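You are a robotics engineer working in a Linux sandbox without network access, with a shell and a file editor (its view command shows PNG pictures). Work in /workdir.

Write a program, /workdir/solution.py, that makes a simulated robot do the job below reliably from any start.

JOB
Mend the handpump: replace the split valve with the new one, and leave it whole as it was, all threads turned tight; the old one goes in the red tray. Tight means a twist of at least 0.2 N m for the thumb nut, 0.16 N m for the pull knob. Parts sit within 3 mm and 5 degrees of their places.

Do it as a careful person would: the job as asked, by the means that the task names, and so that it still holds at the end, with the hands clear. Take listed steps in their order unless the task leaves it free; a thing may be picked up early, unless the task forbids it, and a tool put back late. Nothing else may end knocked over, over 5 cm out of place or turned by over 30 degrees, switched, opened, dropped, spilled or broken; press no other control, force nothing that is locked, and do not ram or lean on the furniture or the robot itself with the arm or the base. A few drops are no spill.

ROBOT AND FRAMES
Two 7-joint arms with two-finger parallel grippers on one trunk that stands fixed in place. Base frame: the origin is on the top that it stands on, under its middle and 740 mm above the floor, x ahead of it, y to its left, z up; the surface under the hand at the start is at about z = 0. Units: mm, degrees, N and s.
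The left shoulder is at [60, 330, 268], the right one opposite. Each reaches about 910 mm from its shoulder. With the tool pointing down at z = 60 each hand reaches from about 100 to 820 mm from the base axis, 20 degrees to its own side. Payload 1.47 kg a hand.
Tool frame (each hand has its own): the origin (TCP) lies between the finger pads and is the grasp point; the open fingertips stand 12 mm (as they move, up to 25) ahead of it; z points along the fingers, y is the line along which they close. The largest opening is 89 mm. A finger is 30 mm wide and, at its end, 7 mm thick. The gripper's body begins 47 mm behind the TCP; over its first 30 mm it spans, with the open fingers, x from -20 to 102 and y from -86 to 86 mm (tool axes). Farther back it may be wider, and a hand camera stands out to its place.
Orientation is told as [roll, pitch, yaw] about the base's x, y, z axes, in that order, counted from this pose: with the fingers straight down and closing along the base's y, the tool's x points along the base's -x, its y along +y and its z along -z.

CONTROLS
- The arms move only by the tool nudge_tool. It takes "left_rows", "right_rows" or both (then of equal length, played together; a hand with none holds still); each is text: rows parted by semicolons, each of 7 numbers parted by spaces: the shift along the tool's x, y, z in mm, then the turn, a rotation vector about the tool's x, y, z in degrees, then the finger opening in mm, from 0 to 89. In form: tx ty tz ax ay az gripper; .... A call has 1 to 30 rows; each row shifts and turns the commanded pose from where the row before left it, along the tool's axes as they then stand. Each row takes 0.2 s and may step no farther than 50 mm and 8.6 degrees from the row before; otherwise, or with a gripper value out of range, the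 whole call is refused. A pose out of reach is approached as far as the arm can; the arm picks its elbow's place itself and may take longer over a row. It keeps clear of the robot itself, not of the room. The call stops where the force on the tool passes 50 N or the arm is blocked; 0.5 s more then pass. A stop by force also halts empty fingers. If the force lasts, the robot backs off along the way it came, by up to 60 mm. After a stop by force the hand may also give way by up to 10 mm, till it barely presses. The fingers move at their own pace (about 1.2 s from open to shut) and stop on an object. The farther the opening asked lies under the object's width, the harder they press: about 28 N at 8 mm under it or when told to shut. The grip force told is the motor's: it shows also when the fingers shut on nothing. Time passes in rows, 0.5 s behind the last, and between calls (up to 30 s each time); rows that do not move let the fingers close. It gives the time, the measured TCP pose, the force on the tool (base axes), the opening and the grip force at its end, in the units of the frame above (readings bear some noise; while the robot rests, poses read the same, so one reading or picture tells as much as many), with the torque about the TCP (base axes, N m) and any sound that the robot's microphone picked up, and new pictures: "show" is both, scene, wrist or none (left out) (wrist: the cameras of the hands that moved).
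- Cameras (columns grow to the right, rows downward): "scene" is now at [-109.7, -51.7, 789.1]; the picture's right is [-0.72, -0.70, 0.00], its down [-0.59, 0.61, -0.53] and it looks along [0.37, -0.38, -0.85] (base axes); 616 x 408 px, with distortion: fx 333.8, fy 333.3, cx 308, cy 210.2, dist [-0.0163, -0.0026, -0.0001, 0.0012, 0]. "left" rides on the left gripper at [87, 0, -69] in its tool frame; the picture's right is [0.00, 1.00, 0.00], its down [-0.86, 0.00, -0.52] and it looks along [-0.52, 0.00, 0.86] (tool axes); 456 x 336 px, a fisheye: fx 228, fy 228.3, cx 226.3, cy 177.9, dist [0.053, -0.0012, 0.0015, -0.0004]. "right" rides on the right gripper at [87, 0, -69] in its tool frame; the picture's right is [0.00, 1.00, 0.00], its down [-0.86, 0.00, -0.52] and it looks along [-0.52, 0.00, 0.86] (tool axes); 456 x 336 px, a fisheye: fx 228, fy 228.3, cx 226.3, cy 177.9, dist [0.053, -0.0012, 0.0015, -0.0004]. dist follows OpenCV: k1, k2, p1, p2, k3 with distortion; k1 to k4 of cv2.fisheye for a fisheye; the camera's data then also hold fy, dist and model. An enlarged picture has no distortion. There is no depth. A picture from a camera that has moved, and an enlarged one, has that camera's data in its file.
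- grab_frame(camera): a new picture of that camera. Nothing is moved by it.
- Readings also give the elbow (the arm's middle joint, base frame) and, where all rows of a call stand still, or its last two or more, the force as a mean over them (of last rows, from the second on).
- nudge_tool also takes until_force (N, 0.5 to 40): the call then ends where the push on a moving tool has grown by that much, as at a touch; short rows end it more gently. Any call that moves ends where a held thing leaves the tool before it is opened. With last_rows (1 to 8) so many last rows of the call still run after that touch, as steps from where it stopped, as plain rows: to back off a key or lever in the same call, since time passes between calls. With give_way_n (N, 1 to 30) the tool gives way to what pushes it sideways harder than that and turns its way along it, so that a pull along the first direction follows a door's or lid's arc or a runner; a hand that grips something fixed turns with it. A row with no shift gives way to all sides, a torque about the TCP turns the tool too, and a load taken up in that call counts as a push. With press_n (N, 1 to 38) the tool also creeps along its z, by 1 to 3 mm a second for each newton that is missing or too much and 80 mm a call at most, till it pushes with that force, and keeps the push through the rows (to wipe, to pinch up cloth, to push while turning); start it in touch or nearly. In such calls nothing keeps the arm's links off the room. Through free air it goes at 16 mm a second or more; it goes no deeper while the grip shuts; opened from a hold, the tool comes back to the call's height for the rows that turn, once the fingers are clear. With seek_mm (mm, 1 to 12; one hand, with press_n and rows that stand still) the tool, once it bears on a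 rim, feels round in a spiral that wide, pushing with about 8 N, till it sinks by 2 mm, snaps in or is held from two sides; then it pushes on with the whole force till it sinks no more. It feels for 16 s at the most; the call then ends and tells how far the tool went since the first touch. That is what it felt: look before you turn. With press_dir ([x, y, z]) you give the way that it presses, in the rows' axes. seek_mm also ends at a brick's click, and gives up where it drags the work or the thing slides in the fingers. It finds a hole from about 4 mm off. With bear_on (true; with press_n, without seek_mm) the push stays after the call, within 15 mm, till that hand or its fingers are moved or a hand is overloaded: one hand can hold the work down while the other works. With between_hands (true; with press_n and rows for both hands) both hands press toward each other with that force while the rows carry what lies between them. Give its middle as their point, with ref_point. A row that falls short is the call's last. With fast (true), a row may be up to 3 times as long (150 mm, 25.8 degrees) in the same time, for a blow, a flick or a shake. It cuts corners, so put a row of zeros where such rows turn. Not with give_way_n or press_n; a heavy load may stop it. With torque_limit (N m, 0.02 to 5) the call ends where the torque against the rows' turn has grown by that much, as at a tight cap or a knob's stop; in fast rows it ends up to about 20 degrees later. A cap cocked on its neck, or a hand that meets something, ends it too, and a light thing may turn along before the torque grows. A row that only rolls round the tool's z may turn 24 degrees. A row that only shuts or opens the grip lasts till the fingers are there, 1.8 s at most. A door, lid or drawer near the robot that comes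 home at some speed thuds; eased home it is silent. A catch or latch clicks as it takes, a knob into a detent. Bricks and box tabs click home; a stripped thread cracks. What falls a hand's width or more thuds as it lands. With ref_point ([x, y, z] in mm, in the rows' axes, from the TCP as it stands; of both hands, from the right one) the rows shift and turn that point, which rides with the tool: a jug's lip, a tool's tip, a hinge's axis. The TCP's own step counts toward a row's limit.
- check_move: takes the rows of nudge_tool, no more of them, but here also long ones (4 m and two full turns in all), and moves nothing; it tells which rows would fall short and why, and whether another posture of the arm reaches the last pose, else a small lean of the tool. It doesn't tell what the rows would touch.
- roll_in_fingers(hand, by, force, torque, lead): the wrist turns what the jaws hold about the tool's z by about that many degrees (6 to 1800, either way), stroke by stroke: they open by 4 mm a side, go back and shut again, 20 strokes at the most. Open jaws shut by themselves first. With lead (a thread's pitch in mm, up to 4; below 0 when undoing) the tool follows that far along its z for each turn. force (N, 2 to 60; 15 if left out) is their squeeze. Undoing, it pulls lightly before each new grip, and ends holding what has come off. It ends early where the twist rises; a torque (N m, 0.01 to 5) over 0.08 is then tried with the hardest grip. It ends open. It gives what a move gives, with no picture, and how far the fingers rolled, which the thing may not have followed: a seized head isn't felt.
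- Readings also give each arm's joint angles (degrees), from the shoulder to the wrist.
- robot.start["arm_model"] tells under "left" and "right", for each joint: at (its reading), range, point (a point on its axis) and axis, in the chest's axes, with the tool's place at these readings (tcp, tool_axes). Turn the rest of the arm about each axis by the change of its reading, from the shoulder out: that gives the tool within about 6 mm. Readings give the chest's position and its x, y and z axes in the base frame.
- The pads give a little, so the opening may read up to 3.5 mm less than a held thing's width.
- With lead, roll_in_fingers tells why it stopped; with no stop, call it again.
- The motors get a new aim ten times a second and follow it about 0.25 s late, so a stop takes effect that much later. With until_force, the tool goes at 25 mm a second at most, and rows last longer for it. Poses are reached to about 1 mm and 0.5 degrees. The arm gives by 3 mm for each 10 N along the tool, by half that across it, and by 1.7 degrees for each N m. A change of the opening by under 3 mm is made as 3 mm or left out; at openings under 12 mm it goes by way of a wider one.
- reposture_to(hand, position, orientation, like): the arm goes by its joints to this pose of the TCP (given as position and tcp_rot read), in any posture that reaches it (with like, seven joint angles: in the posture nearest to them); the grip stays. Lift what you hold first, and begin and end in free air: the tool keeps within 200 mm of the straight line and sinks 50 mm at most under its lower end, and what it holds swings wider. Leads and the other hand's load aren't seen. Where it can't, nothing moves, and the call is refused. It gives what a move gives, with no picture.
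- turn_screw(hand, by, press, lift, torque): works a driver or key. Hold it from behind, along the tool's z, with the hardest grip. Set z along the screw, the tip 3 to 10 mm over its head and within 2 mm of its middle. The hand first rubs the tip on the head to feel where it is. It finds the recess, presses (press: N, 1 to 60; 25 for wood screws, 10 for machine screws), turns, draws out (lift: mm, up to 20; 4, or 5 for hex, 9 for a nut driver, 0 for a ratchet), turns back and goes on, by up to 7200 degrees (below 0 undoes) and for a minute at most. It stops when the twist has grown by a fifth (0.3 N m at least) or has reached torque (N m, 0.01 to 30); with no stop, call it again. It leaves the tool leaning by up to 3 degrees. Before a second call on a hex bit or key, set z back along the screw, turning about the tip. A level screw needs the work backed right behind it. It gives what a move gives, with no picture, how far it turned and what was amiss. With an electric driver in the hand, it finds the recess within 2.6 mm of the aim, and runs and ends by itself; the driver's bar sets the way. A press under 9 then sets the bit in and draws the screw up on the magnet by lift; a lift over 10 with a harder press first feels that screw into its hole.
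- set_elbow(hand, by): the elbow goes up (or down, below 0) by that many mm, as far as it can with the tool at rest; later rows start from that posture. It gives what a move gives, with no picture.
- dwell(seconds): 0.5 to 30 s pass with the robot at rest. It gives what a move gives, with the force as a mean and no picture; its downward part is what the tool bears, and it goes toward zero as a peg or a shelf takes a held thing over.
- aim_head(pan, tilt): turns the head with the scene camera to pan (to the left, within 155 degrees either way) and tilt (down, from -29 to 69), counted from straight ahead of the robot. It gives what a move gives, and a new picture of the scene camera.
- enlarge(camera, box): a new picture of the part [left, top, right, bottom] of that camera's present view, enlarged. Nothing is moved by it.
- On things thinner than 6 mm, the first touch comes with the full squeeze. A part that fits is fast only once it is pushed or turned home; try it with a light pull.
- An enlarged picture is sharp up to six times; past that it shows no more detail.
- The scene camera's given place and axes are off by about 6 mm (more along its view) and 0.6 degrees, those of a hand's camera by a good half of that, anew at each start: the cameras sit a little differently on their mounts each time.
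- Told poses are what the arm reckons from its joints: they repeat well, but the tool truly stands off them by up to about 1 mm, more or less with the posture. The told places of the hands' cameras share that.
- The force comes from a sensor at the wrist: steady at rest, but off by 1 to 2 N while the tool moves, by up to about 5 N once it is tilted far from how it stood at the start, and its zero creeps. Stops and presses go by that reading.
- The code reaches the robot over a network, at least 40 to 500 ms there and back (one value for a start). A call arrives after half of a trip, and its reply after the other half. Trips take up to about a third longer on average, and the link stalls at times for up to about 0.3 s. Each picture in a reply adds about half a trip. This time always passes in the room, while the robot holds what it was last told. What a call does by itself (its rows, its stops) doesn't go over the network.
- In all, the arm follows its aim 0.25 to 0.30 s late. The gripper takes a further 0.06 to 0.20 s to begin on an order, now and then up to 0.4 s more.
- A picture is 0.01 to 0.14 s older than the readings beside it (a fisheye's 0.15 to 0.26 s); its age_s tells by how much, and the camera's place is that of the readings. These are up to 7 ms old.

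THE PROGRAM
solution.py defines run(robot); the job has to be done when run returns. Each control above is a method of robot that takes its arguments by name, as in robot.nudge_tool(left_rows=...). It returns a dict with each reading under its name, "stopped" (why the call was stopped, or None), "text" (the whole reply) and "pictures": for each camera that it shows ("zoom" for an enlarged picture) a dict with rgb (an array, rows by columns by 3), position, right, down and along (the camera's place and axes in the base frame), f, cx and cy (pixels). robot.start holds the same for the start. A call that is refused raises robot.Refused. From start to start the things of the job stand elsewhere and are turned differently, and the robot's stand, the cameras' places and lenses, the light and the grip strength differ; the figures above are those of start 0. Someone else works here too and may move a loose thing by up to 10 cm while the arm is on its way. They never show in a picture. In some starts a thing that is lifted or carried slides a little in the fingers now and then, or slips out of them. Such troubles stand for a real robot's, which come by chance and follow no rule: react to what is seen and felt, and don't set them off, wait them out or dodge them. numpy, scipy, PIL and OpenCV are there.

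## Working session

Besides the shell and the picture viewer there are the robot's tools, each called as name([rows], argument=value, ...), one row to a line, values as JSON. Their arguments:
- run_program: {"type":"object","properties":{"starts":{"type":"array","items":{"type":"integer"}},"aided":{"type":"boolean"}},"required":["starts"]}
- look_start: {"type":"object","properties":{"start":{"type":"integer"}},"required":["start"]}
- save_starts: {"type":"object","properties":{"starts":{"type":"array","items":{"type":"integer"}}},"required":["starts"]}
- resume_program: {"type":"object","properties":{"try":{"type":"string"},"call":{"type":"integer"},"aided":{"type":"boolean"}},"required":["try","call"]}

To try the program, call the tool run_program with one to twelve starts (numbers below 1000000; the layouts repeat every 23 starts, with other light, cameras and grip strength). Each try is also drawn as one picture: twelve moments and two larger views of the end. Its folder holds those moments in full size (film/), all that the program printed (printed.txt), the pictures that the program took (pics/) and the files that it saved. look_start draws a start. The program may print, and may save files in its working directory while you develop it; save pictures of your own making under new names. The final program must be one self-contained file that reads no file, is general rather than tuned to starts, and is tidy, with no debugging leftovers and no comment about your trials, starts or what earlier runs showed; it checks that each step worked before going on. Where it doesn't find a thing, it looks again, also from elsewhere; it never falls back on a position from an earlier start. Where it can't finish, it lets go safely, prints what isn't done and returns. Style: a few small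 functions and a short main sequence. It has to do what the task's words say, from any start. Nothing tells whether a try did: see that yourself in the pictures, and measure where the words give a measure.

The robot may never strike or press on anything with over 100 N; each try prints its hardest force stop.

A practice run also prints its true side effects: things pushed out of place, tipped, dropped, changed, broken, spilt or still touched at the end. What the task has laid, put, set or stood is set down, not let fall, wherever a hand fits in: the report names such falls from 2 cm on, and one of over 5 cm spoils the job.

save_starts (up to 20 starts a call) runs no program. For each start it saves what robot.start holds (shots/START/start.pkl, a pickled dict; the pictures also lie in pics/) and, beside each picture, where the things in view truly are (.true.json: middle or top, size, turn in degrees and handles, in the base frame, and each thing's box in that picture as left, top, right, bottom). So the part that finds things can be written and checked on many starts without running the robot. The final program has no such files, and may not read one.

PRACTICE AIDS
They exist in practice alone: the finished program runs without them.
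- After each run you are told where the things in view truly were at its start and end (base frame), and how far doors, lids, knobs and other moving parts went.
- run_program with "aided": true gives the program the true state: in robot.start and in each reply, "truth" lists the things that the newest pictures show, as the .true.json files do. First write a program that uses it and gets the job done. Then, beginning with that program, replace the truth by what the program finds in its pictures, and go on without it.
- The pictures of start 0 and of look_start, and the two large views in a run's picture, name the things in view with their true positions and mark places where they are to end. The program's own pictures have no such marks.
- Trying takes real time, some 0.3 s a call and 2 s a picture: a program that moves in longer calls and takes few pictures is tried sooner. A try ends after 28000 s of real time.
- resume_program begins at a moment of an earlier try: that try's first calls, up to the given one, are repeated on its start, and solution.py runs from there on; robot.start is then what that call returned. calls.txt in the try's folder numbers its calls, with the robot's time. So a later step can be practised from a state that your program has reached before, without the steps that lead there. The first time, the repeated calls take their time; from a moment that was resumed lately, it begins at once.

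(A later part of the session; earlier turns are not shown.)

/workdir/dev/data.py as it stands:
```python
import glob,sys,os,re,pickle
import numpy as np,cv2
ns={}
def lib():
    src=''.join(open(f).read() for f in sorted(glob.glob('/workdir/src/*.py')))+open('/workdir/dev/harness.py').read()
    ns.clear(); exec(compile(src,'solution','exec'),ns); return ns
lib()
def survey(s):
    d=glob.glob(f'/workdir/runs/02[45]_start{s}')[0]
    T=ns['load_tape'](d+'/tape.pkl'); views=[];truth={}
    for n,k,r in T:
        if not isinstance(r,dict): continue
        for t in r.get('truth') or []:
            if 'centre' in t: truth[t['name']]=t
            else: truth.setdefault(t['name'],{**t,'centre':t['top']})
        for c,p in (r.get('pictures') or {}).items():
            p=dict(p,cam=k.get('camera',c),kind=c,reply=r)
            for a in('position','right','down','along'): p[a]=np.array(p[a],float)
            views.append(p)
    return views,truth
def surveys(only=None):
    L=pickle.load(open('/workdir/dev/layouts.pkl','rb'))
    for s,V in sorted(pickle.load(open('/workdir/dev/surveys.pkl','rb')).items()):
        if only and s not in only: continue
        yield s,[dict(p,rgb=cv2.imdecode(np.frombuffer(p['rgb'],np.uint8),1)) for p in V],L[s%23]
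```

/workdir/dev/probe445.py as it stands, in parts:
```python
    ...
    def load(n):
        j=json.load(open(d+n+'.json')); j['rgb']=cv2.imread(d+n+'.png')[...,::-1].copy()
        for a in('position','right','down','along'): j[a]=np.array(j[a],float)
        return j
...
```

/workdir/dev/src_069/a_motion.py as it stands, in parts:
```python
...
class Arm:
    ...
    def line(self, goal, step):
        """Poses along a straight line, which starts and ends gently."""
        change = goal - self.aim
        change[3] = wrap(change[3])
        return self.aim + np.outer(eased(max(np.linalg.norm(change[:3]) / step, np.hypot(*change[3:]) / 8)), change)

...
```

View /workdir/runs/070_start445/film.png

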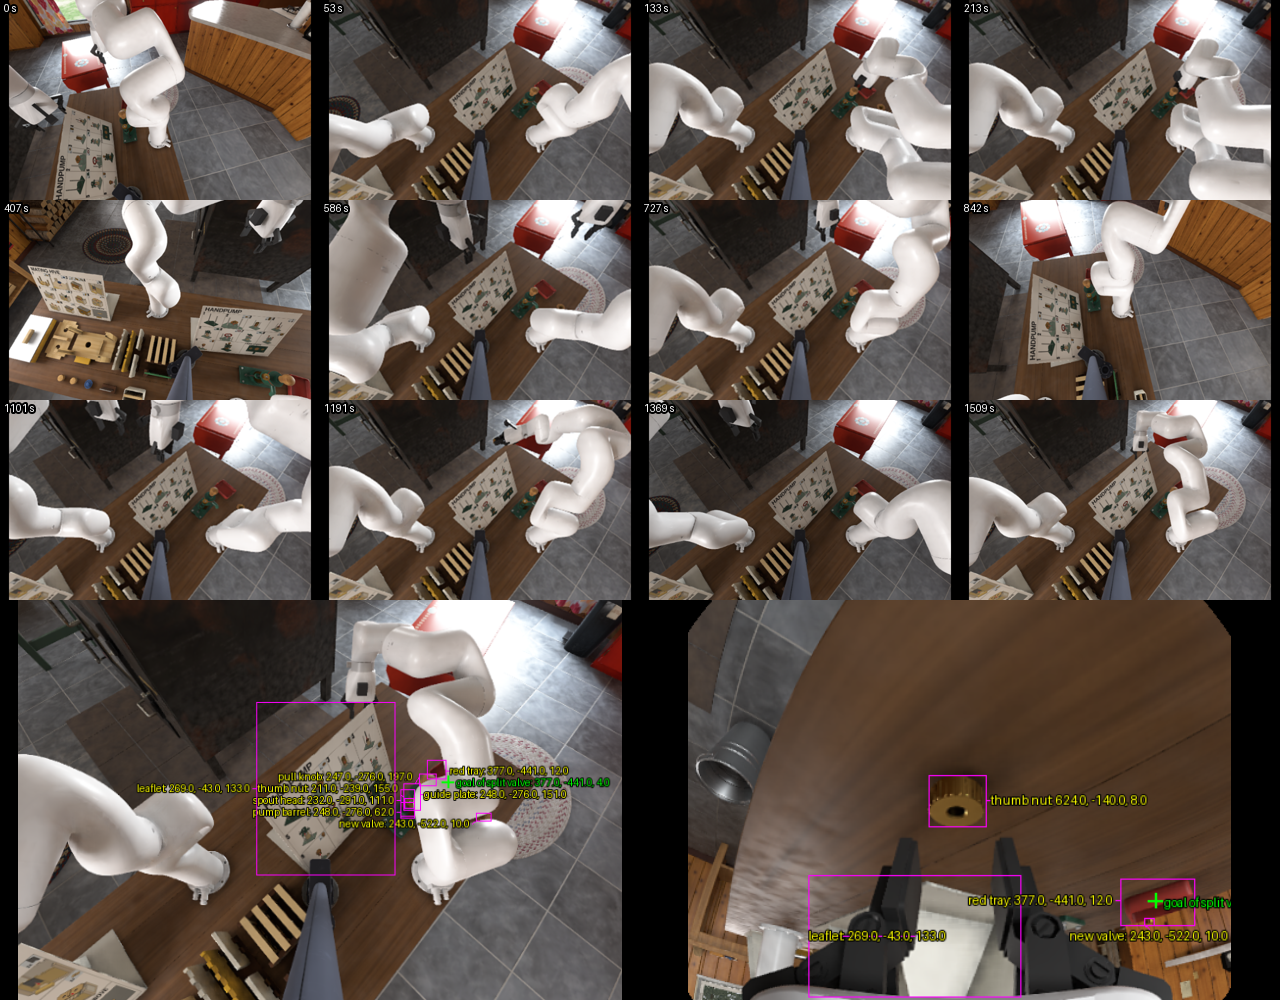

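```bash
cd /workdir/dev; timeout 500 python3 mock.py 2>&1 | tail -3; cd ..; awk 'length>128' src/*.py; cat src/*.py > solution.py; cp -r src dev/src_071; cp solution.py dev/solution_071.py; grep -n "open(\|pickle\|truth\|TAPE" solution.py; python3 -c "import solution; print('imports ok')"; rm -rf __pycache__
```

```text
The pump is mended.
485 {'first thumb nut': 147.0, 'second thumb nut': 147.0}
imports ok
```

run_program(starts=[456,457,458,459,460,461,462,463,464,465,466,467])

```text
start 456: the program ran to its end; ended at 1301 s after 838 calls; force stops 0; side effects: none; picture: runs/071_start456/film.png
truly, at the start (base frame, mm): new valve middle [187.0, 14.0, 10.0], turned -152.0 degrees; pump barrel middle [64.0, -106.0, 62.0], turned 45.0 degrees; spout head middle [79.0, -121.0, 111.0], turned 45.0 degrees; guide plate middle [64.0, -106.0, 151.0], turned 45.0 degrees; thumb nut middle [27.0, -143.0, 155.0], turned 45.0 degrees; thumb nut middle [100.0, -69.0, 155.0], turned 45.0 degrees; pull knob middle [64.0, -106.0, 197.0], turned 45.0 degrees; red tray top [405.0, -23.0, 4.0], turned -133.0 degrees; red tray middle [405.0, -23.0, 12.0], turned -133.0 degrees
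truly, at the end (base frame, mm): new valve middle [187.0, 14.0, 10.0], turned -152.0 degrees; pump barrel middle [99.0, -183.0, 25.0], turned 33.0 degrees; pump plunger middle [252.0, -163.0, 73.0], turned 44.0 degrees; spout head middle [266.0, -177.0, 23.0], turned 44.0 degrees; red gasket middle [251.0, -162.0, 48.0], turned 44.0 degrees; guide plate middle [253.0, -162.0, 62.0], turned 44.0 degrees; thumb nut middle [264.0, -31.0, 8.0], turned 20.0 degrees; thumb nut middle [275.0, 52.0, 8.0], turned -7.0 degrees; pull knob middle [255.0, -165.0, 154.0], turned 44.0 degrees; split valve middle [63.0, -106.0, 34.0], turned 45.0 degrees; red tray top [405.0, -23.0, 4.0], turned -133.0 degrees
lift out the barrel: the arm was stopped: stopped in row 7 (right hand): the held thing left the tool; the commanded pose is now the measured one
lift out the barrel: the arm cannot reach the place
lift out the barrel: it found no way there; nothing moved
lift out the barrel: the arm cannot reach the place
lift out the barrel: it found no way there; nothing moved
lift out the barrel: it found no way there; nothing moved
lift out the barrel: it found no way there; nothing moved
lift out the barrel: it found no way there; nothing moved
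Not done: lift out the barrel; put the split valve in the tray; put in the new valve; put back the barrel; put back the head; run down the second nut; run down the first nut; make the first nut snug; tighten the second nut; tighten the first nut; try the second nut again

start 457: the program ran to its end; ended at 1582 s after 799 calls; force stops 0; side effects: none; picture: runs/071_start457/film.png
truly, at the start (base frame, mm): new valve middle [227.0, -39.0, 10.0], turned -136.0 degrees; pump barrel middle [120.0, -30.0, 62.0], turned 90.0 degrees; spout head middle [142.0, -30.0, 111.0], turned 90.0 degrees; red gasket middle [120.0, -30.0, 136.0], turned 90.0 degrees; guide plate middle [120.0, -30.0, 151.0], turned 90.0 degrees; thumb nut middle [120.0, -82.0, 155.0], turned 90.0 degrees; thumb nut middle [120.0, 22.0, 155.0], turned 90.0 degrees; pull knob middle [120.0, -30.0, 197.0], turned 90.0 degrees; red tray top [126.0, 138.0, 4.0], turned -41.0 degrees
truly, at the end (base frame, mm): pump barrel middle [120.0, -31.0, 62.0], turned 90.0 degrees; spout head middle [141.0, -30.0, 111.0], turned 90.0 degrees; red gasket middle [119.0, -30.0, 136.0], turned 90.0 degrees; guide plate middle [119.0, -30.0, 151.0], turned 90.0 degrees; thumb nut middle [120.0, -82.0, 155.0], turned 139.0 degrees; thumb nut middle [120.0, 22.0, 155.0], turned 75.0 degrees; pull knob middle [120.0, -30.0, 197.0], turned 90.0 degrees; split valve middle [120.0, 132.0, 14.0], turned 108.0 degrees; red tray top [126.0, 138.0, 4.0], turned -41.0 degrees; end wall middle [44.0, -651.0, 53.0], turned 90.0 degrees; comb frame middle [80.0, -582.0, 60.0], turned 90.0 degrees; yellow front wall middle [108.0, -697.0, 53.0], turned 0.0 degrees; white long wall middle [108.0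, -739.0, 53.0], turned 0.0 degrees; comb frame middle [80.0, -546.0, 60.0], turned 90.0 degrees; end wall middle [172.0, -651.0, 53.0], turned 90.0 degrees; comb frame middle [80.0, -510.0, 60.0], turned 90.0 degrees
lift off the head: the arm was stopped: stopped in row 10 (left hand): the held thing left the tool; the commanded pose is now the measured one
The pump is mended.

start 458: the program ran to its end; ended at 1500 s after 817 calls; force stops 0; side effects: none; picture: runs/071_start458/film.png
truly, at the start (base frame, mm): new valve middle [4.0, -168.0, 10.0], turned -68.0 degrees; pump barrel middle [180.0, 30.0, 62.0], turned -90.0 degrees; spout head middle [158.0, 30.0, 111.0], turned -90.0 degrees; red gasket middle [180.0, 30.0, 136.0], turned -90.0 degrees; guide plate middle [180.0, 30.0, 151.0], turned -90.0 degrees; thumb nut middle [180.0, 82.0, 155.0], turned -90.0 degrees; thumb nut middle [180.0, -22.0, 155.0], turned -90.0 degrees; pull knob middle [180.0, 30.0, 197.0], turned -90.0 degrees; red tray top [194.0, -170.0, 4.0], turned -38.0 degrees; leaflet middle [456.0, 271.0, 133.0], turned -76.0 degrees; red tray middle [194.0, -170.0, 12.0], turned -38.0 degrees
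truly, at the end (base frame, mm): new valve middle [180.0, 30.0, 34.0], turned -89.0 degrees; pump barrel middle [181.0, 30.0, 62.0], turned -86.0 degrees; spout head middle [159.0, 30.0, 111.0], turned -90.0 degrees; red gasket middle [181.0, 30.0, 136.0], turned -90.0 degrees; guide plate middle [181.0, 30.0, 151.0], turned -90.0 degrees; thumb nut middle [180.0, 82.0, 155.0], turned -56.0 degrees; thumb nut middle [180.0, -22.0, 155.0], turned -96.0 degrees; pull knob middle [181.0, 30.0, 197.0], turned -91.0 degrees; split valve middle [194.0, -169.0, 14.0], turned -87.0 degrees; red tray top [194.0, -170.0, 4.0], turned -38.0 degrees; feeder tub middle [6.0, 620.0, 47.0], turned 0.0 degrees; yellow front wall middle [192.0, 697.0, 53.0], turned -180.0 degrees; white long wall middle [192.0, 739.0, 53.0], turned -180.0 degrees; entrance gate middle [2.0, 760.0, 32.0], turned -90.0 degrees; queen excluder middle [108.0, 528.0, 54.0], turned 0.0 degrees; comb frame middle [220.0, 582.0, 60.0], turned -90.0 degrees
put in the new valve: the valve is held the wrong way round
The pump is mended.

start 459: the program ran to its end; ended at 1658 s after 835 calls; force stops 0; side effects: none; picture: runs/071_start459/film.png
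truly, at the start (base frame, mm): new valve middle [224.0, 47.0, 10.0], turned 89.0 degrees; pump barrel middle [120.0, -30.0, 62.0], turned 90.0 degrees; pump plunger middle [120.0, -30.0, 115.0], turned 90.0 degrees; spout head middle [142.0, -30.0, 111.0], turned 90.0 degrees; red gasket middle [120.0, -30.0, 136.0], turned 90.0 degrees; guide plate middle [120.0, -30.0, 151.0], turned 90.0 degrees; thumb nut middle [120.0, -82.0, 155.0], turned 90.0 degrees; thumb nut middle [120.0, 22.0, 155.0], turned 90.0 degrees; pull knob middle [120.0, -30.0, 197.0], turned 90.0 degrees; red tray top [145.0, 192.0, 4.0], turned 95.0 degrees; red tray middle [145.0, 192.0, 12.0], turned 95.0 degrees
truly, at the end (base frame, mm): pump barrel middle [120.0, -31.0, 62.0], turned 89.0 degrees; spout head middle [141.0, -30.0, 111.0], turned 90.0 degrees; red gasket middle [119.0, -30.0, 136.0], turned 90.0 degrees; guide plate middle [119.0, -30.0, 151.0], turned 90.0 degrees; thumb nut middle [120.0, -82.0, 155.0], turned 142.0 degrees; thumb nut middle [120.0, 22.0, 155.0], turned 72.0 degrees; pull knob middle [120.0, -29.0, 197.0], turned 90.0 degrees; split valve middle [142.0, 196.0, 14.0], turned 89.0 degrees; red tray top [145.0, 192.0, 4.0], turned 95.0 degrees; end wall middle [44.0, -651.0, 53.0], turned 90.0 degrees; comb frame middle [80.0, -582.0, 60.0], turned 90.0 degrees; yellow front wall middle [108.0, -697.0, 53.0], turned 0.0 degrees; white long wall middle [108.0, -739.0, 53.0], turned 0.0 degrees; comb frame middle [80.0, -546.0, 60.0], turned 90.0 degrees; end wall middle [172.0, -651.0, 53.0], turned 90.0 degrees; comb frame middle [80.0, -510.0, 60.0], turned 90.0 degrees
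The pump is mended.

start 460: the program ran to its end; ended at 1608 s after 797 calls; force stops 0; side effects: none; picture: runs/071_start460/film.png
truly, at the start (base frame, mm): new valve middle [251.0, -476.0, 10.0], turned -101.0 degrees; pump barrel middle [177.0, -205.0, 62.0], turned -45.0 degrees; spout head middle [161.0, -220.0, 111.0], turned -45.0 degrees; red gasket middle [177.0, -205.0, 136.0], turned -45.0 degrees; guide plate middle [177.0, -205.0, 151.0], turned -45.0 degrees; thumb nut middle [140.0, -168.0, 155.0], turned -45.0 degrees; thumb nut middle [214.0, -242.0, 155.0], turned -45.0 degrees; pull knob middle [177.0, -205.0, 197.0], turned -45.0 degrees; red tray top [403.0, -403.0, 4.0], turned -45.0 degrees; leaflet middle [224.0, 45.0, 133.0], turned -41.0 degrees; red tray middle [403.0, -403.0, 12.0], turned -45.0 degrees
truly, at the end (base frame, mm): new valve middle [177.0, -205.0, 34.0], turned -46.0 degrees; pump barrel middle [177.0, -205.0, 62.0], turned -45.0 degrees; spout head middle [161.0, -220.0, 111.0], turned -45.0 degrees; red gasket middle [177.0, -204.0, 136.0], turned -45.0 degrees; guide plate middle [177.0, -204.0, 151.0], turned -45.0 degrees; thumb nut middle [140.0, -168.0, 155.0], turned -15.0 degrees; thumb nut middle [214.0, -242.0, 155.0], turned -1.0 degrees; pull knob middle [177.0, -204.0, 197.0], turned -45.0 degrees; split valve middle [402.0, -404.0, 14.0], turned -167.0 degrees; red tray top [403.0, -403.0, 4.0], turned -45.0 degrees; leaflet middle [224.0, 45.0, 133.0], turned -41.0 degrees
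The pump is mended.

start 461: the program ran to its end; ended at 2146 s after 1091 calls; force stops 0; side effects: none; picture: runs/071_start461/film.png
truly, at the start (base frame, mm): new valve middle [369.0, -388.0, 10.0], turned -61.0 degrees; pump barrel middle [247.0, -276.0, 62.0], turned -45.0 degrees; spout head middle [232.0, -291.0, 111.0], turned -45.0 degrees; red gasket middle [247.0, -276.0, 136.0], turned -45.0 degrees; guide plate middle [247.0, -276.0, 151.0], turned -45.0 degrees; thumb nut middle [211.0, -239.0, 155.0], turned -45.0 degrees; thumb nut middle [284.0, -313.0, 155.0], turned -45.0 degrees; pull knob middle [247.0, -276.0, 197.0], turned -45.0 degrees; red tray top [245.0, -476.0, 4.0], turned -92.0 degrees; leaflet middle [286.0, -74.0, 133.0], turned -45.0 degrees
truly, at the end (base frame, mm): pump barrel middle [247.0, -275.0, 62.0], turned -45.0 degrees; pump plunger middle [248.0, -276.0, 115.0], turned -45.0 degrees; spout head middle [233.0, -291.0, 111.0], turned -45.0 degrees; red gasket middle [248.0, -275.0, 136.0], turned -45.0 degrees; guide plate middle [248.0, -275.0, 151.0], turned -45.0 degrees; thumb nut middle [211.0, -239.0, 155.0], turned -61.0 degrees; thumb nut middle [284.0, -313.0, 155.0], turned -67.0 degrees; pull knob middle [248.0, -276.0, 197.0], turned -45.0 degrees; split valve middle [246.0, -477.0, 14.0], turned -7.0 degrees; red tray top [245.0, -476.0, 4.0], turned -92.0 degrees; leaflet middle [286.0, -74.0, 133.0], turned -45.0 degrees
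put back the barrel: the arm was stopped: stopped in row 6 (right hand): the held thing left the tool; the commanded pose is now the measured one
run down the second nut: the arm was stopped: stopped in row 6 (right hand): the held thing left the tool; the commanded pose is now the measured one
run down the second nut: the second thumb nut is not seen
The pump is mended.

start 462: the program ran to its end; ended at 1422 s after 767 calls; force stops 0; side effects: none; picture: runs/071_start462/film.png
truly, at the start (base frame, mm): new valve middle [230.0, -87.0, 10.0], turned 90.0 degrees; pump barrel middle [180.0, 30.0, 62.0], turned -90.0 degrees; spout head middle [158.0, 30.0, 111.0], turned -90.0 degrees; red gasket middle [180.0, 30.0, 136.0], turned -90.0 degrees; guide plate middle [180.0, 30.0, 151.0], turned -90.0 degrees; thumb nut middle [180.0, 82.0, 155.0], turned -90.0 degrees; thumb nut middle [180.0, -22.0, 155.0], turned -90.0 degrees; pull knob middle [180.0, 30.0, 197.0], turned -90.0 degrees; red tray top [111.0, -170.0, 4.0], turned -10.0 degrees; leaflet middle [445.0, 280.0, 133.0], turned -83.0 degrees
truly, at the end (base frame, mm): new valve middle [181.0, 31.0, 34.0], turned -89.0 degrees; pump barrel middle [180.0, 30.0, 62.0], turned -89.0 degrees; spout head middle [159.0, 30.0, 111.0], turned -90.0 degrees; red gasket middle [181.0, 30.0, 136.0], turned -90.0 degrees; guide plate middle [181.0, 30.0, 151.0], turned -90.0 degrees; thumb nut middle [180.0, 82.0, 155.0], turned -64.0 degrees; thumb nut middle [180.0, -22.0, 155.0], turned -90.0 degrees; pull knob middle [181.0, 30.0, 197.0], turned -90.0 degrees; split valve middle [107.0, -175.0, 14.0], turned -88.0 degrees; red tray top [111.0, -170.0, 4.0], turned -10.0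 degrees; end wall middle [128.0, 651.0, 53.0], turned -90.0 degrees; feeder tub middle [6.0, 620.0, 47.0], turned 0.0 degrees; yellow front wall middle [192.0, 697.0, 53.0], turned -180.0 degrees; white long wall middle [192.0, 739.0, 53.0], turned -180.0 degrees; entrance gate middle [2.0, 760.0, 32.0], turned -90.0 degrees; queen excluder middle [108.0, 528.0, 54.0], turned 0.0 degrees
The pump is mended.

start 463: the program ran to its end; ended at 2128 s after 977 calls; force stops 0; side effects: none; picture: runs/071_start463/film.png
truly, at the start (base frame, mm): new valve middle [450.0, 71.0, 10.0], turned -32.0 degrees; pump barrel middle [134.0, -35.0, 62.0], turned 45.0 degrees; spout head middle [150.0, -51.0, 111.0], turned 45.0 degrees; red gasket middle [134.0, -35.0, 136.0], turned 45.0 degrees; guide plate middle [134.0, -35.0, 151.0], turned 45.0 degrees; thumb nut middle [98.0, -72.0, 155.0], turned 45.0 degrees; thumb nut middle [171.0, 1.0, 155.0], turned 45.0 degrees; pull knob middle [134.0, -35.0, 197.0], turned 45.0 degrees; red tray top [308.0, 83.0, 4.0], turned -45.0 degrees; red tray middle [308.0, 83.0, 12.0], turned -45.0 degrees
truly, at the end (base frame, mm): new valve middle [134.0, -36.0, 34.0], turned 45.0 degrees; pump barrel middle [135.0, -35.0, 62.0], turned 45.0 degrees; spout head middle [149.0, -51.0, 111.0], turned 45.0 degrees; guide plate middle [134.0, -35.0, 151.0], turned 45.0 degrees; thumb nut middle [98.0, -72.0, 155.0], turned 101.0 degrees; thumb nut middle [171.0, 1.0, 155.0], turned 3.0 degrees; pull knob middle [134.0, -35.0, 197.0], turned 45.0 degrees; split valve middle [308.0, 82.0, 14.0], turned 27.0 degrees; red tray top [308.0, 84.0, 4.0], turned -45.0 degrees
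take off the first nut: the arm was stopped: stopped in row 6 (right hand): the held thing left the tool; the commanded pose is now the measured one
take off the first nut: the fallen nut is not seen
The pump is mended.

start 464: the program ran to its end; ended at 2065 s after 988 calls; force stops 0; side effects: none; picture: runs/071_start464/film.png
truly, at the start (base frame, mm): new valve middle [212.0, -429.0, 10.0], turned -165.0 degrees; pump barrel middle [247.0, -276.0, 62.0], turned -45.0 degrees; spout head middle [232.0, -291.0, 111.0], turned -45.0 degrees; red gasket middle [247.0, -276.0, 136.0], turned -45.0 degrees; guide plate middle [247.0, -276.0, 151.0], turned -45.0 degrees; thumb nut middle [211.0, -239.0, 155.0], turned -45.0 degrees; thumb nut middle [284.0, -313.0, 155.0], turned -45.0 degrees; pull knob middle [247.0, -276.0, 197.0], turned -45.0 degrees; red tray top [397.0, -409.0, 4.0], turned 180.0 degrees; leaflet middle [296.0, -47.0, 133.0], turned -42.0 degrees; red tray middle [397.0, -409.0, 12.0], turned 180.0 degrees
truly, at the end (base frame, mm): new valve middle [248.0, -275.0, 34.0], turned -45.0 degrees; pump barrel middle [248.0, -276.0, 62.0], turned -108.0 degrees; pump plunger middle [247.0, -275.0, 115.0], turned -45.0 degrees; spout head middle [232.0, -290.0, 111.0], turned -45.0 degrees; red gasket middle [248.0, -275.0, 136.0], turned -45.0 degrees; guide plate middle [248.0, -275.0, 151.0], turned -45.0 degrees; thumb nut middle [211.0, -239.0, 155.0], turned 17.0 degrees; thumb nut middle [284.0, -313.0, 155.0], turned -45.0 degrees; pull knob middle [247.0, -275.0, 197.0], turned -45.0 degrees; split valve middle [393.0, -411.0, 14.0], turned -53.0 degrees; red tray top [392.0, -412.0, 4.0], turned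 -179.0 degrees; leaflet middle [296.0, -47.0, 133.0], turned -42.0 degrees
lift out the barrel: the arm was stopped: stopped in row 10 (right hand): the held thing left the tool; the commanded pose is now the measured one
put in the new valve: the fingers missed the new valve
put in the new valve: the valve is held the wrong way round
The pump is mended.

start 465: the program ran to its end; ended at 1720 s after 863 calls; force stops 0; side effects: none; picture: runs/071_start465/film.png
truly, at the start (base frame, mm): new valve middle [278.0, -328.0, 10.0], turned -148.0 degrees; pump barrel middle [177.0, -205.0, 62.0], turned -45.0 degrees; spout head middle [161.0, -220.0, 111.0], turned -45.0 degrees; red gasket middle [177.0, -205.0, 136.0], turned -45.0 degrees; guide plate middle [177.0, -205.0, 151.0], turned -45.0 degrees; thumb nut middle [140.0, -168.0, 155.0], turned -45.0 degrees; thumb nut middle [214.0, -242.0, 155.0], turned -45.0 degrees; pull knob middle [177.0, -205.0, 197.0], turned -45.0 degrees; red tray top [248.0, -537.0, 4.0], turned 123.0 degrees; leaflet middle [230.0, 43.0, 133.0], turned -36.0 degrees; red tray middle [248.0, -537.0, 12.0], turned 123.0 degrees
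truly, at the end (base frame, mm): new valve middle [176.0, -204.0, 34.0], turned -44.0 degrees; pump barrel middle [177.0, -204.0, 62.0], turned -45.0 degrees; spout head middle [162.0, -221.0, 111.0], turned -45.0 degrees; red gasket middle [177.0, -205.0, 136.0], turned -45.0 degrees; guide plate middle [177.0, -205.0, 151.0], turned -45.0 degrees; thumb nut middle [140.0, -168.0, 155.0], turned 46.0 degrees; thumb nut middle [214.0, -242.0, 155.0], turned -36.0 degrees; pull knob middle [178.0, -205.0, 197.0], turned -45.0 degrees; split valve middle [247.0, -537.0, 14.0], turned 172.0 degrees; red tray top [248.0, -537.0, 4.0], turned 123.0 degrees; leaflet middle [230.0, 43.0, 133.0], turned -36.0 degrees
truly, parts that move: red side table right leaf turns from 0 (shut) to 90 (open) degrees: -0 at the start, -0 to -0 on the way, -0 at the end
put in the new valve: the fingers missed the new valve
put in the new valve: the valve is held the wrong way round
The pump is mended.

start 466: the program ran to its end; ended at 1938 s after 1282 calls; force stops 0; side effects: none; picture: runs/071_start466/film.png
truly, at the start (base frame, mm): new valve middle [434.0, 7.0, 10.0], turned 126.0 degrees; pump barrel middle [64.0, -106.0, 62.0], turned 45.0 degrees; spout head middle [79.0, -121.0, 111.0], turned 45.0 degrees; red gasket middle [64.0, -106.0, 136.0], turned 45.0 degrees; guide plate middle [64.0, -106.0, 151.0], turned 45.0 degrees; thumb nut middle [27.0, -143.0, 155.0], turned 45.0 degrees; thumb nut middle [100.0, -69.0, 155.0], turned 45.0 degrees; pull knob middle [64.0, -106.0, 197.0], turned 45.0 degrees; red tray top [238.0, 29.0, 4.0], turned 118.0 degrees; red tray middle [238.0, 29.0, 12.0], turned 118.0 degrees
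truly, at the end (base frame, mm): pump barrel middle [64.0, -105.0, 62.0], turned 45.0 degrees; spout head middle [79.0, -121.0, 111.0], turned 45.0 degrees; red gasket middle [63.0, -106.0, 136.0], turned 45.0 degrees; guide plate middle [63.0, -105.0, 151.0], turned 45.0 degrees; thumb nut middle [27.0, -143.0, 155.0], turned 73.0 degrees; thumb nut middle [100.0, -69.0, 155.0], turned 124.0 degrees; pull knob middle [63.0, -106.0, 197.0], turned 45.0 degrees; split valve middle [238.0, 30.0, 14.0], turned 8.0 degrees; red tray top [238.0, 29.0, 4.0], turned 118.0 degrees
run down the first nut: the arm was stopped: stopped in row 6 (right hand): the held thing left the tool; the commanded pose is now the measured one
run down the first nut: the first thumb nut is not seen
The pump is mended.

start 467: the program ran to its end; ended at 1586 s after 820 calls; force stops 0; side effects: none; picture: runs/071_start467/film.png
truly, at the start (base frame, mm): new valve middle [367.0, -513.0, 10.0], turned -99.0 degrees; pump barrel middle [177.0, -205.0, 62.0], turned -45.0 degrees; spout head middle [161.0, -220.0, 111.0], turned -45.0 degrees; red gasket middle [177.0, -205.0, 136.0], turned -45.0 degrees; guide plate middle [177.0, -205.0, 151.0], turned -45.0 degrees; thumb nut middle [140.0, -168.0, 155.0], turned -45.0 degrees; thumb nut middle [214.0, -242.0, 155.0], turned -45.0 degrees; pull knob middle [177.0, -205.0, 197.0], turned -45.0 degrees; red tray top [295.0, -370.0, 4.0], turned -139.0 degrees; leaflet middle [219.0, 40.0, 133.0], turned -43.0 degrees; red tray middle [295.0, -370.0, 12.0], turned -139.0 degrees
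truly, at the end (base frame, mm): new valve middle [178.0, -205.0, 34.0], turned -45.0 degrees; pump barrel middle [177.0, -204.0, 62.0], turned -45.0 degrees; spout head middle [161.0, -220.0, 111.0], turned -45.0 degrees; red gasket middle [177.0, -204.0, 136.0], turned -45.0 degrees; guide plate middle [177.0, -204.0, 151.0], turned -45.0 degrees; thumb nut middle [140.0, -168.0, 155.0], turned 32.0 degrees; thumb nut middle [214.0, -242.0, 155.0], turned -20.0 degrees; pull knob middle [177.0, -205.0, 197.0], turned -45.0 degrees; split valve middle [296.0, -369.0, 14.0], turned -148.0 degrees; red tray top [295.0, -370.0, 4.0], turned -139.0 degrees; leaflet middle [230.0, 56.0, 133.0], turned -38.0 degrees
run down the second nut: the arm was stopped: stopped in row 14 (right hand): the held thing left the tool; the commanded pose is now the measured one
The pump is mended.
```

View /workdir/runs/071_start456/film.png

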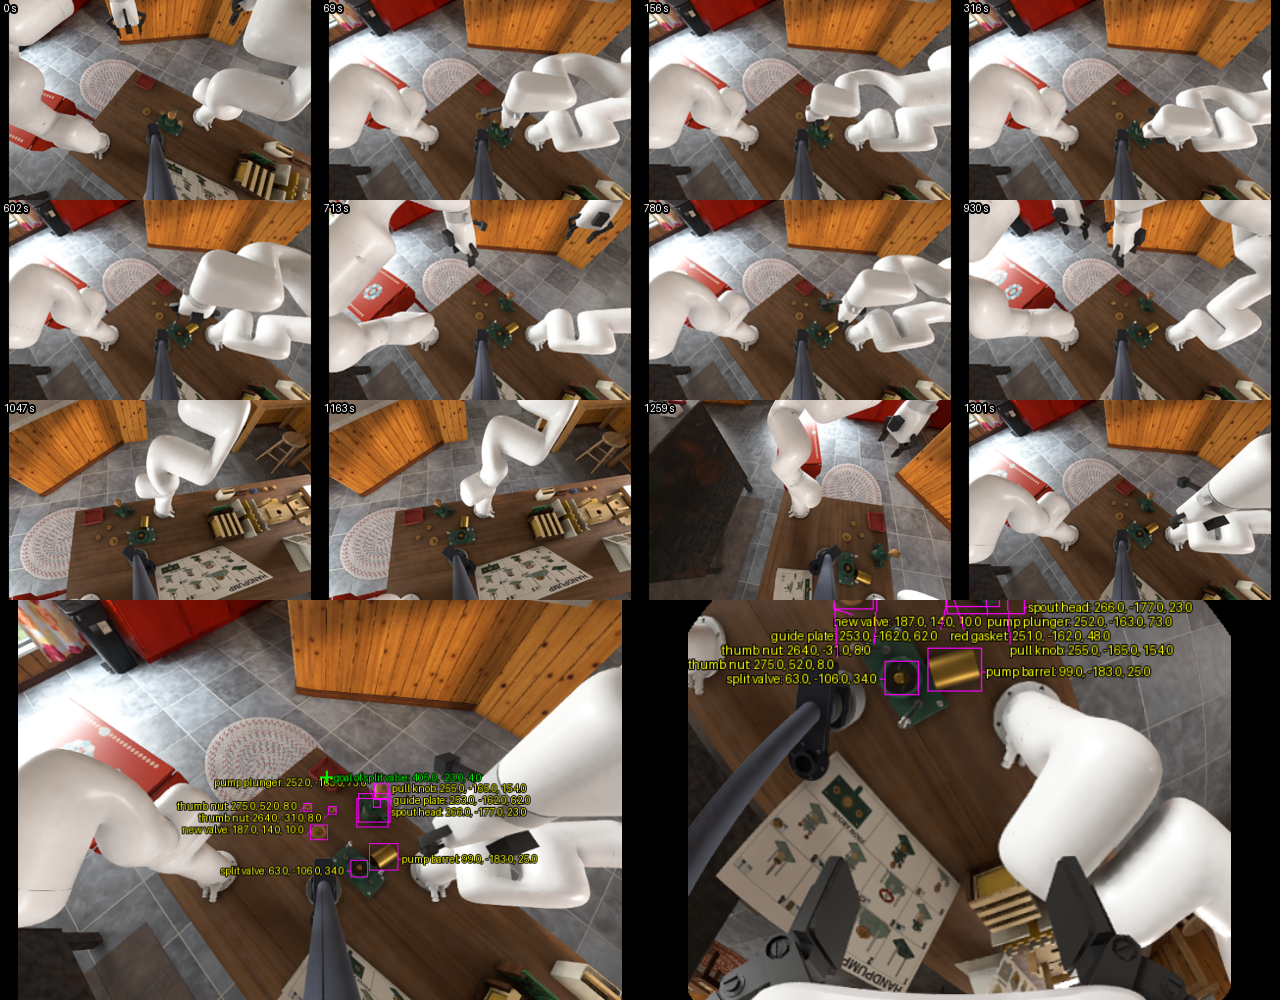

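View /workdir/runs/071_start467/film.png

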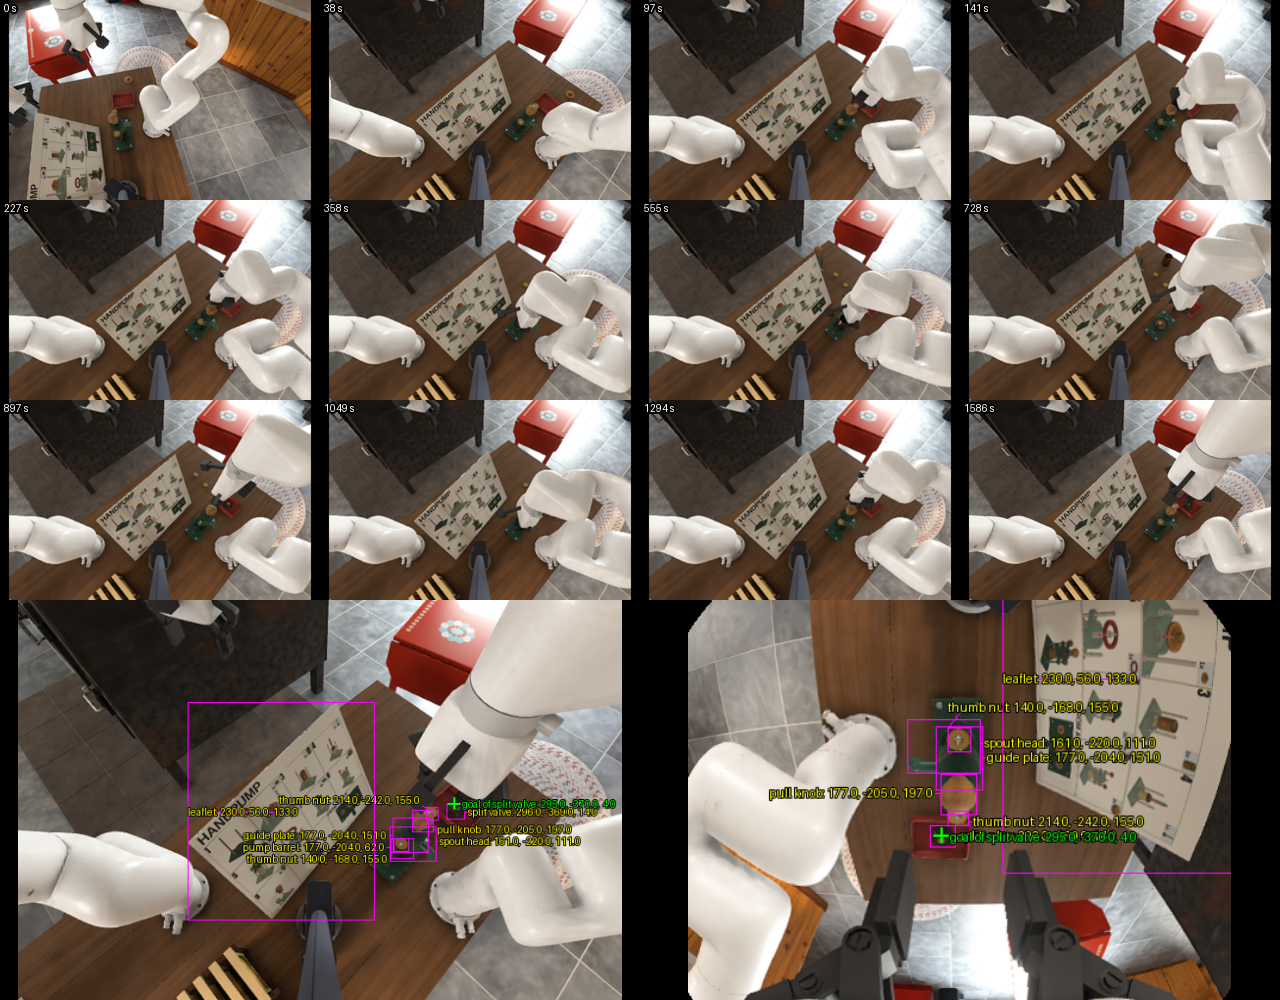

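View /workdir/runs/071_start464/film.png

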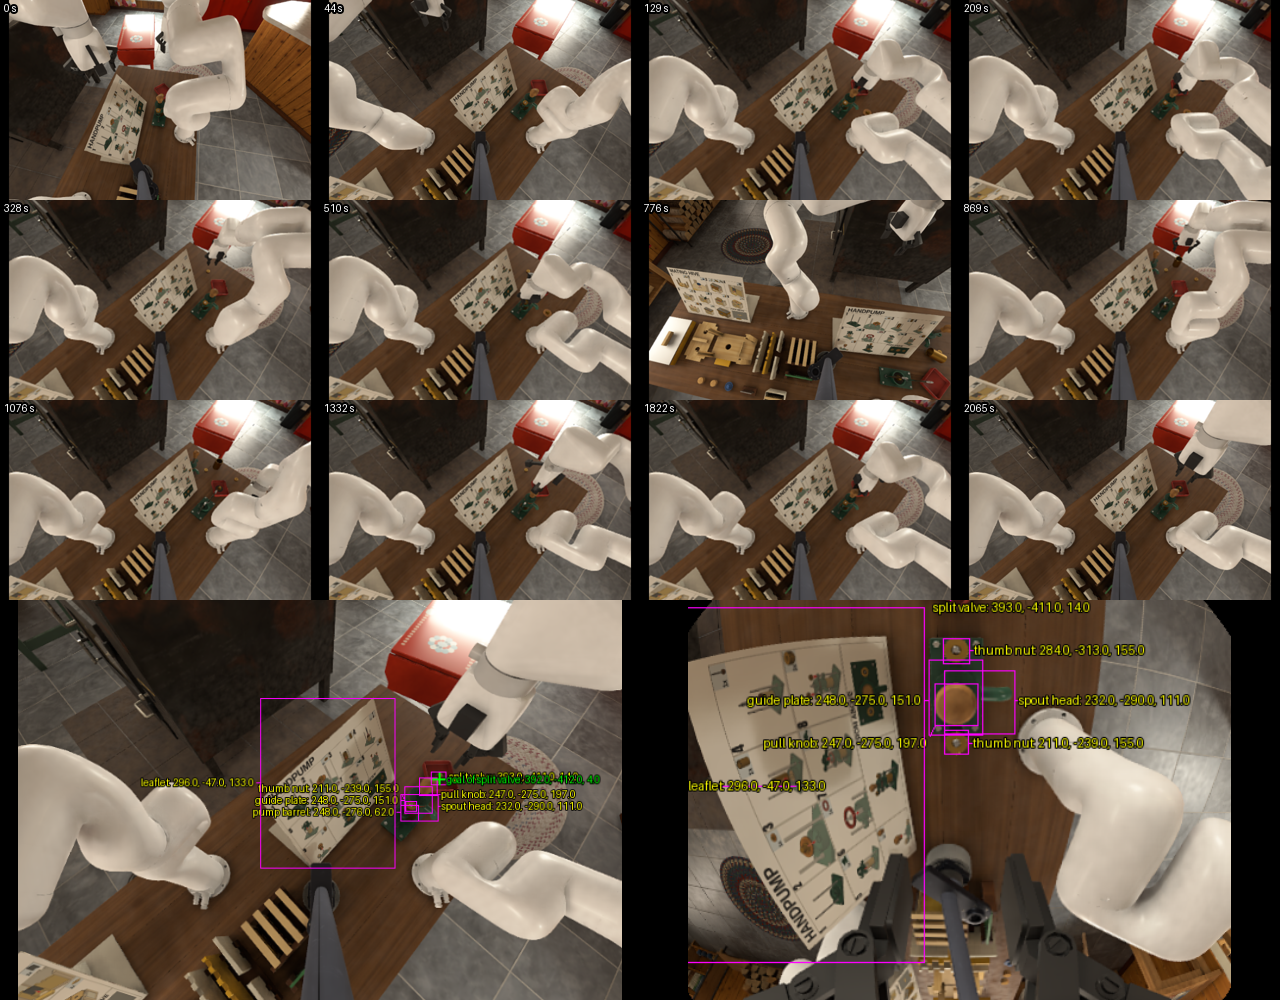

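```bash
cd /workdir; cmp solution.py runs/071_start467/solution.py && echo "solution.py is the tried file"; grep -n -i "start [0-9]\|trial\|debug\|todo\|earlier run\|open(\|pickle\|truth\|time.sleep" solution.py; grep -n "print(" solution.py; python3 -m pyflakes solution.py 2>&1 | head; grep -h -i "fall\|fell\|drop" runs/071_start*/printed.txt
```

```text
solution.py is the tried file
1131:                print(f"{name}: {trouble}")
1170:    print("Not done: " + "; ".join(name for name, *_ in steps) if steps else "The pump is mended.")
python3.13: No module named pyflakes
take off the first nut: the fallen nut is not seen
```

```bash
cd /workdir; ls runs/071_start467/film; python3 - <<'E'
from PIL import Image, ImageDraw
import glob,json,os
fs=sorted(glob.glob('runs/071_start467/film/*'))
print([ (os.path.basename(f),Image.open(f).size) for f in fs])
W=Image.new('RGB',(1500,800))
for i,f in enumerate(fs[4:10]):
    im=Image.open(f).convert('RGB'); w,h=im.size
    im=im.crop((int(w*.4),int(h*.1),int(w*.8),int(h*.58))).resize((500,400),Image.LANCZOS)
    d=ImageDraw.Draw(im); d.text((4,4),os.path.basename(f),fill='yellow'); d.line((200,0,200,400),fill='cyan')
    W.paste(im,(500*(i%3),400*(i//3)))
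W.save('view/m467.png')
for f in sorted(glob.glob('runs/071_start467/pics/*right.json')):
    d=json.load(open(f)); print(os.path.basename(f)[:3],[round(v) for v in d['position']],end='; ')
E
```

```text
00_0s.png
01_38s.png
02_97s.png
03_141s.png
04_227s.png
05_358s.png
06_555s.png
07_728s.png
08_897s.png
09_1049s.png
10_1294s.png
11_1586s.png
[('00_0s.png', (640, 400)), ('01_38s.png', (640, 400)), ('02_97s.png', (640, 400)), ('03_141s.png', (640, 400)), ('04_227s.png', (640, 400)), ('05_358s.png', (640, 400)), ('06_555s.png', (640, 400)), ('07_728s.png', (640, 400)), ('08_897s.png', (640, 400)), ('09_1049s.png', (640, 400)), ('10_1294s.png', (640, 400)), ('11_1586s.png', (640, 400))]
000 [240, -330, 449]; 015 [350, 84, 499]; 017 [536, -158, 499]; 020 [548, -462, 500]; 022 [384, -718, 500]; 026 [59, -836, 501]; 039 [228, -277, 338]; 044 [236, -143, 338]; 050 [104, -160, 339]; 080 [442, -558, 174]; 359 [378, -387, 329]; 373 [379, -383, 329]; 382 [441, -558, 174]; 415 [158, -117, 194]; 426 [675, -276, 216]; 460 [618, -53, 304]; 479 [237, -142, 415]; 481 [237, -142, 415]; 488 [236, -147, 415]; 490 [236, -147, 415]; 523 [576, -187, 170]; 544 [569, -181, 171]; 550 [569, -181, 410]; 556 [419, -142, 172]; 684 [504, -244, 171]; 
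```

View /workdir/view/m467.png

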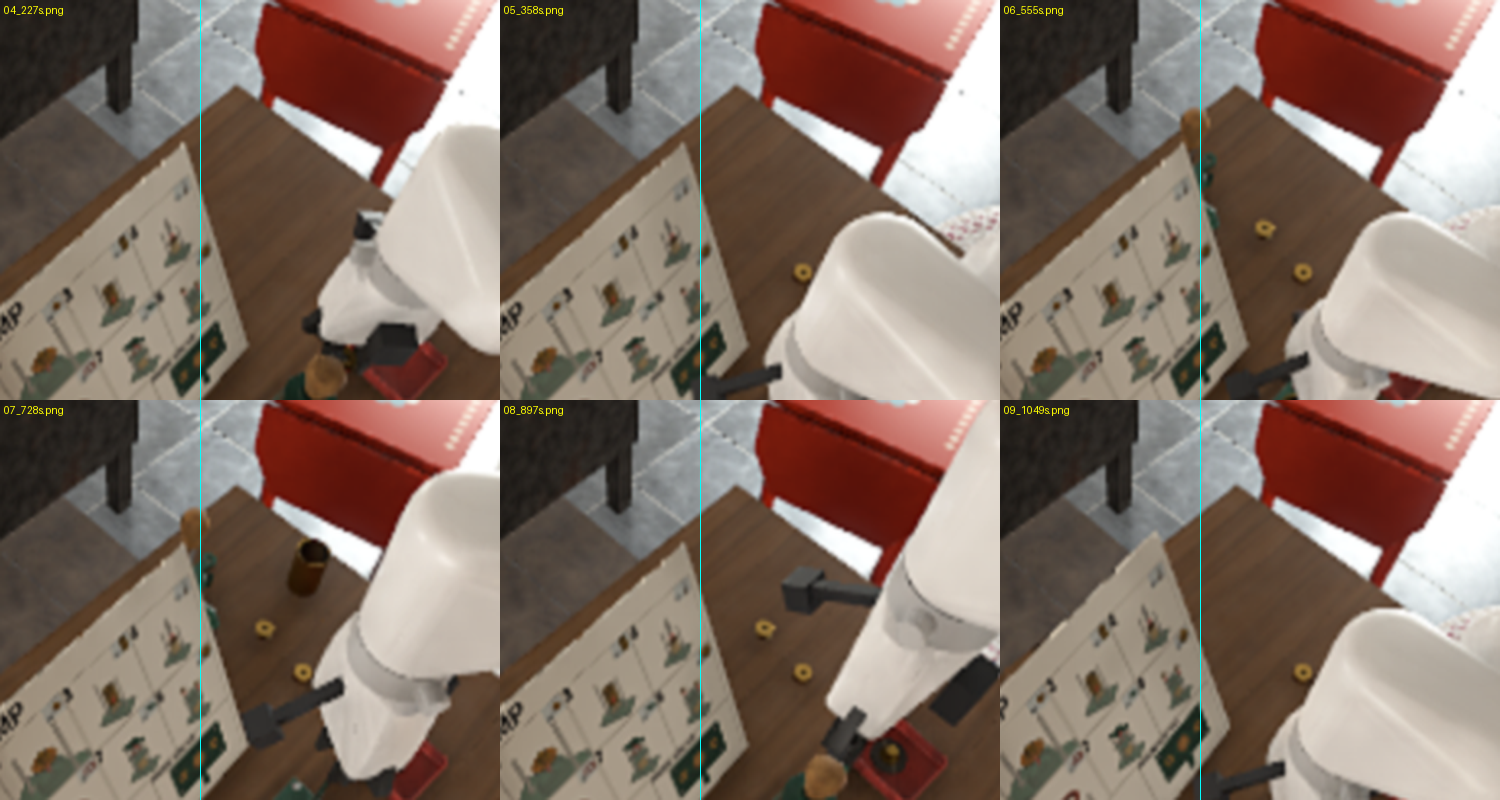

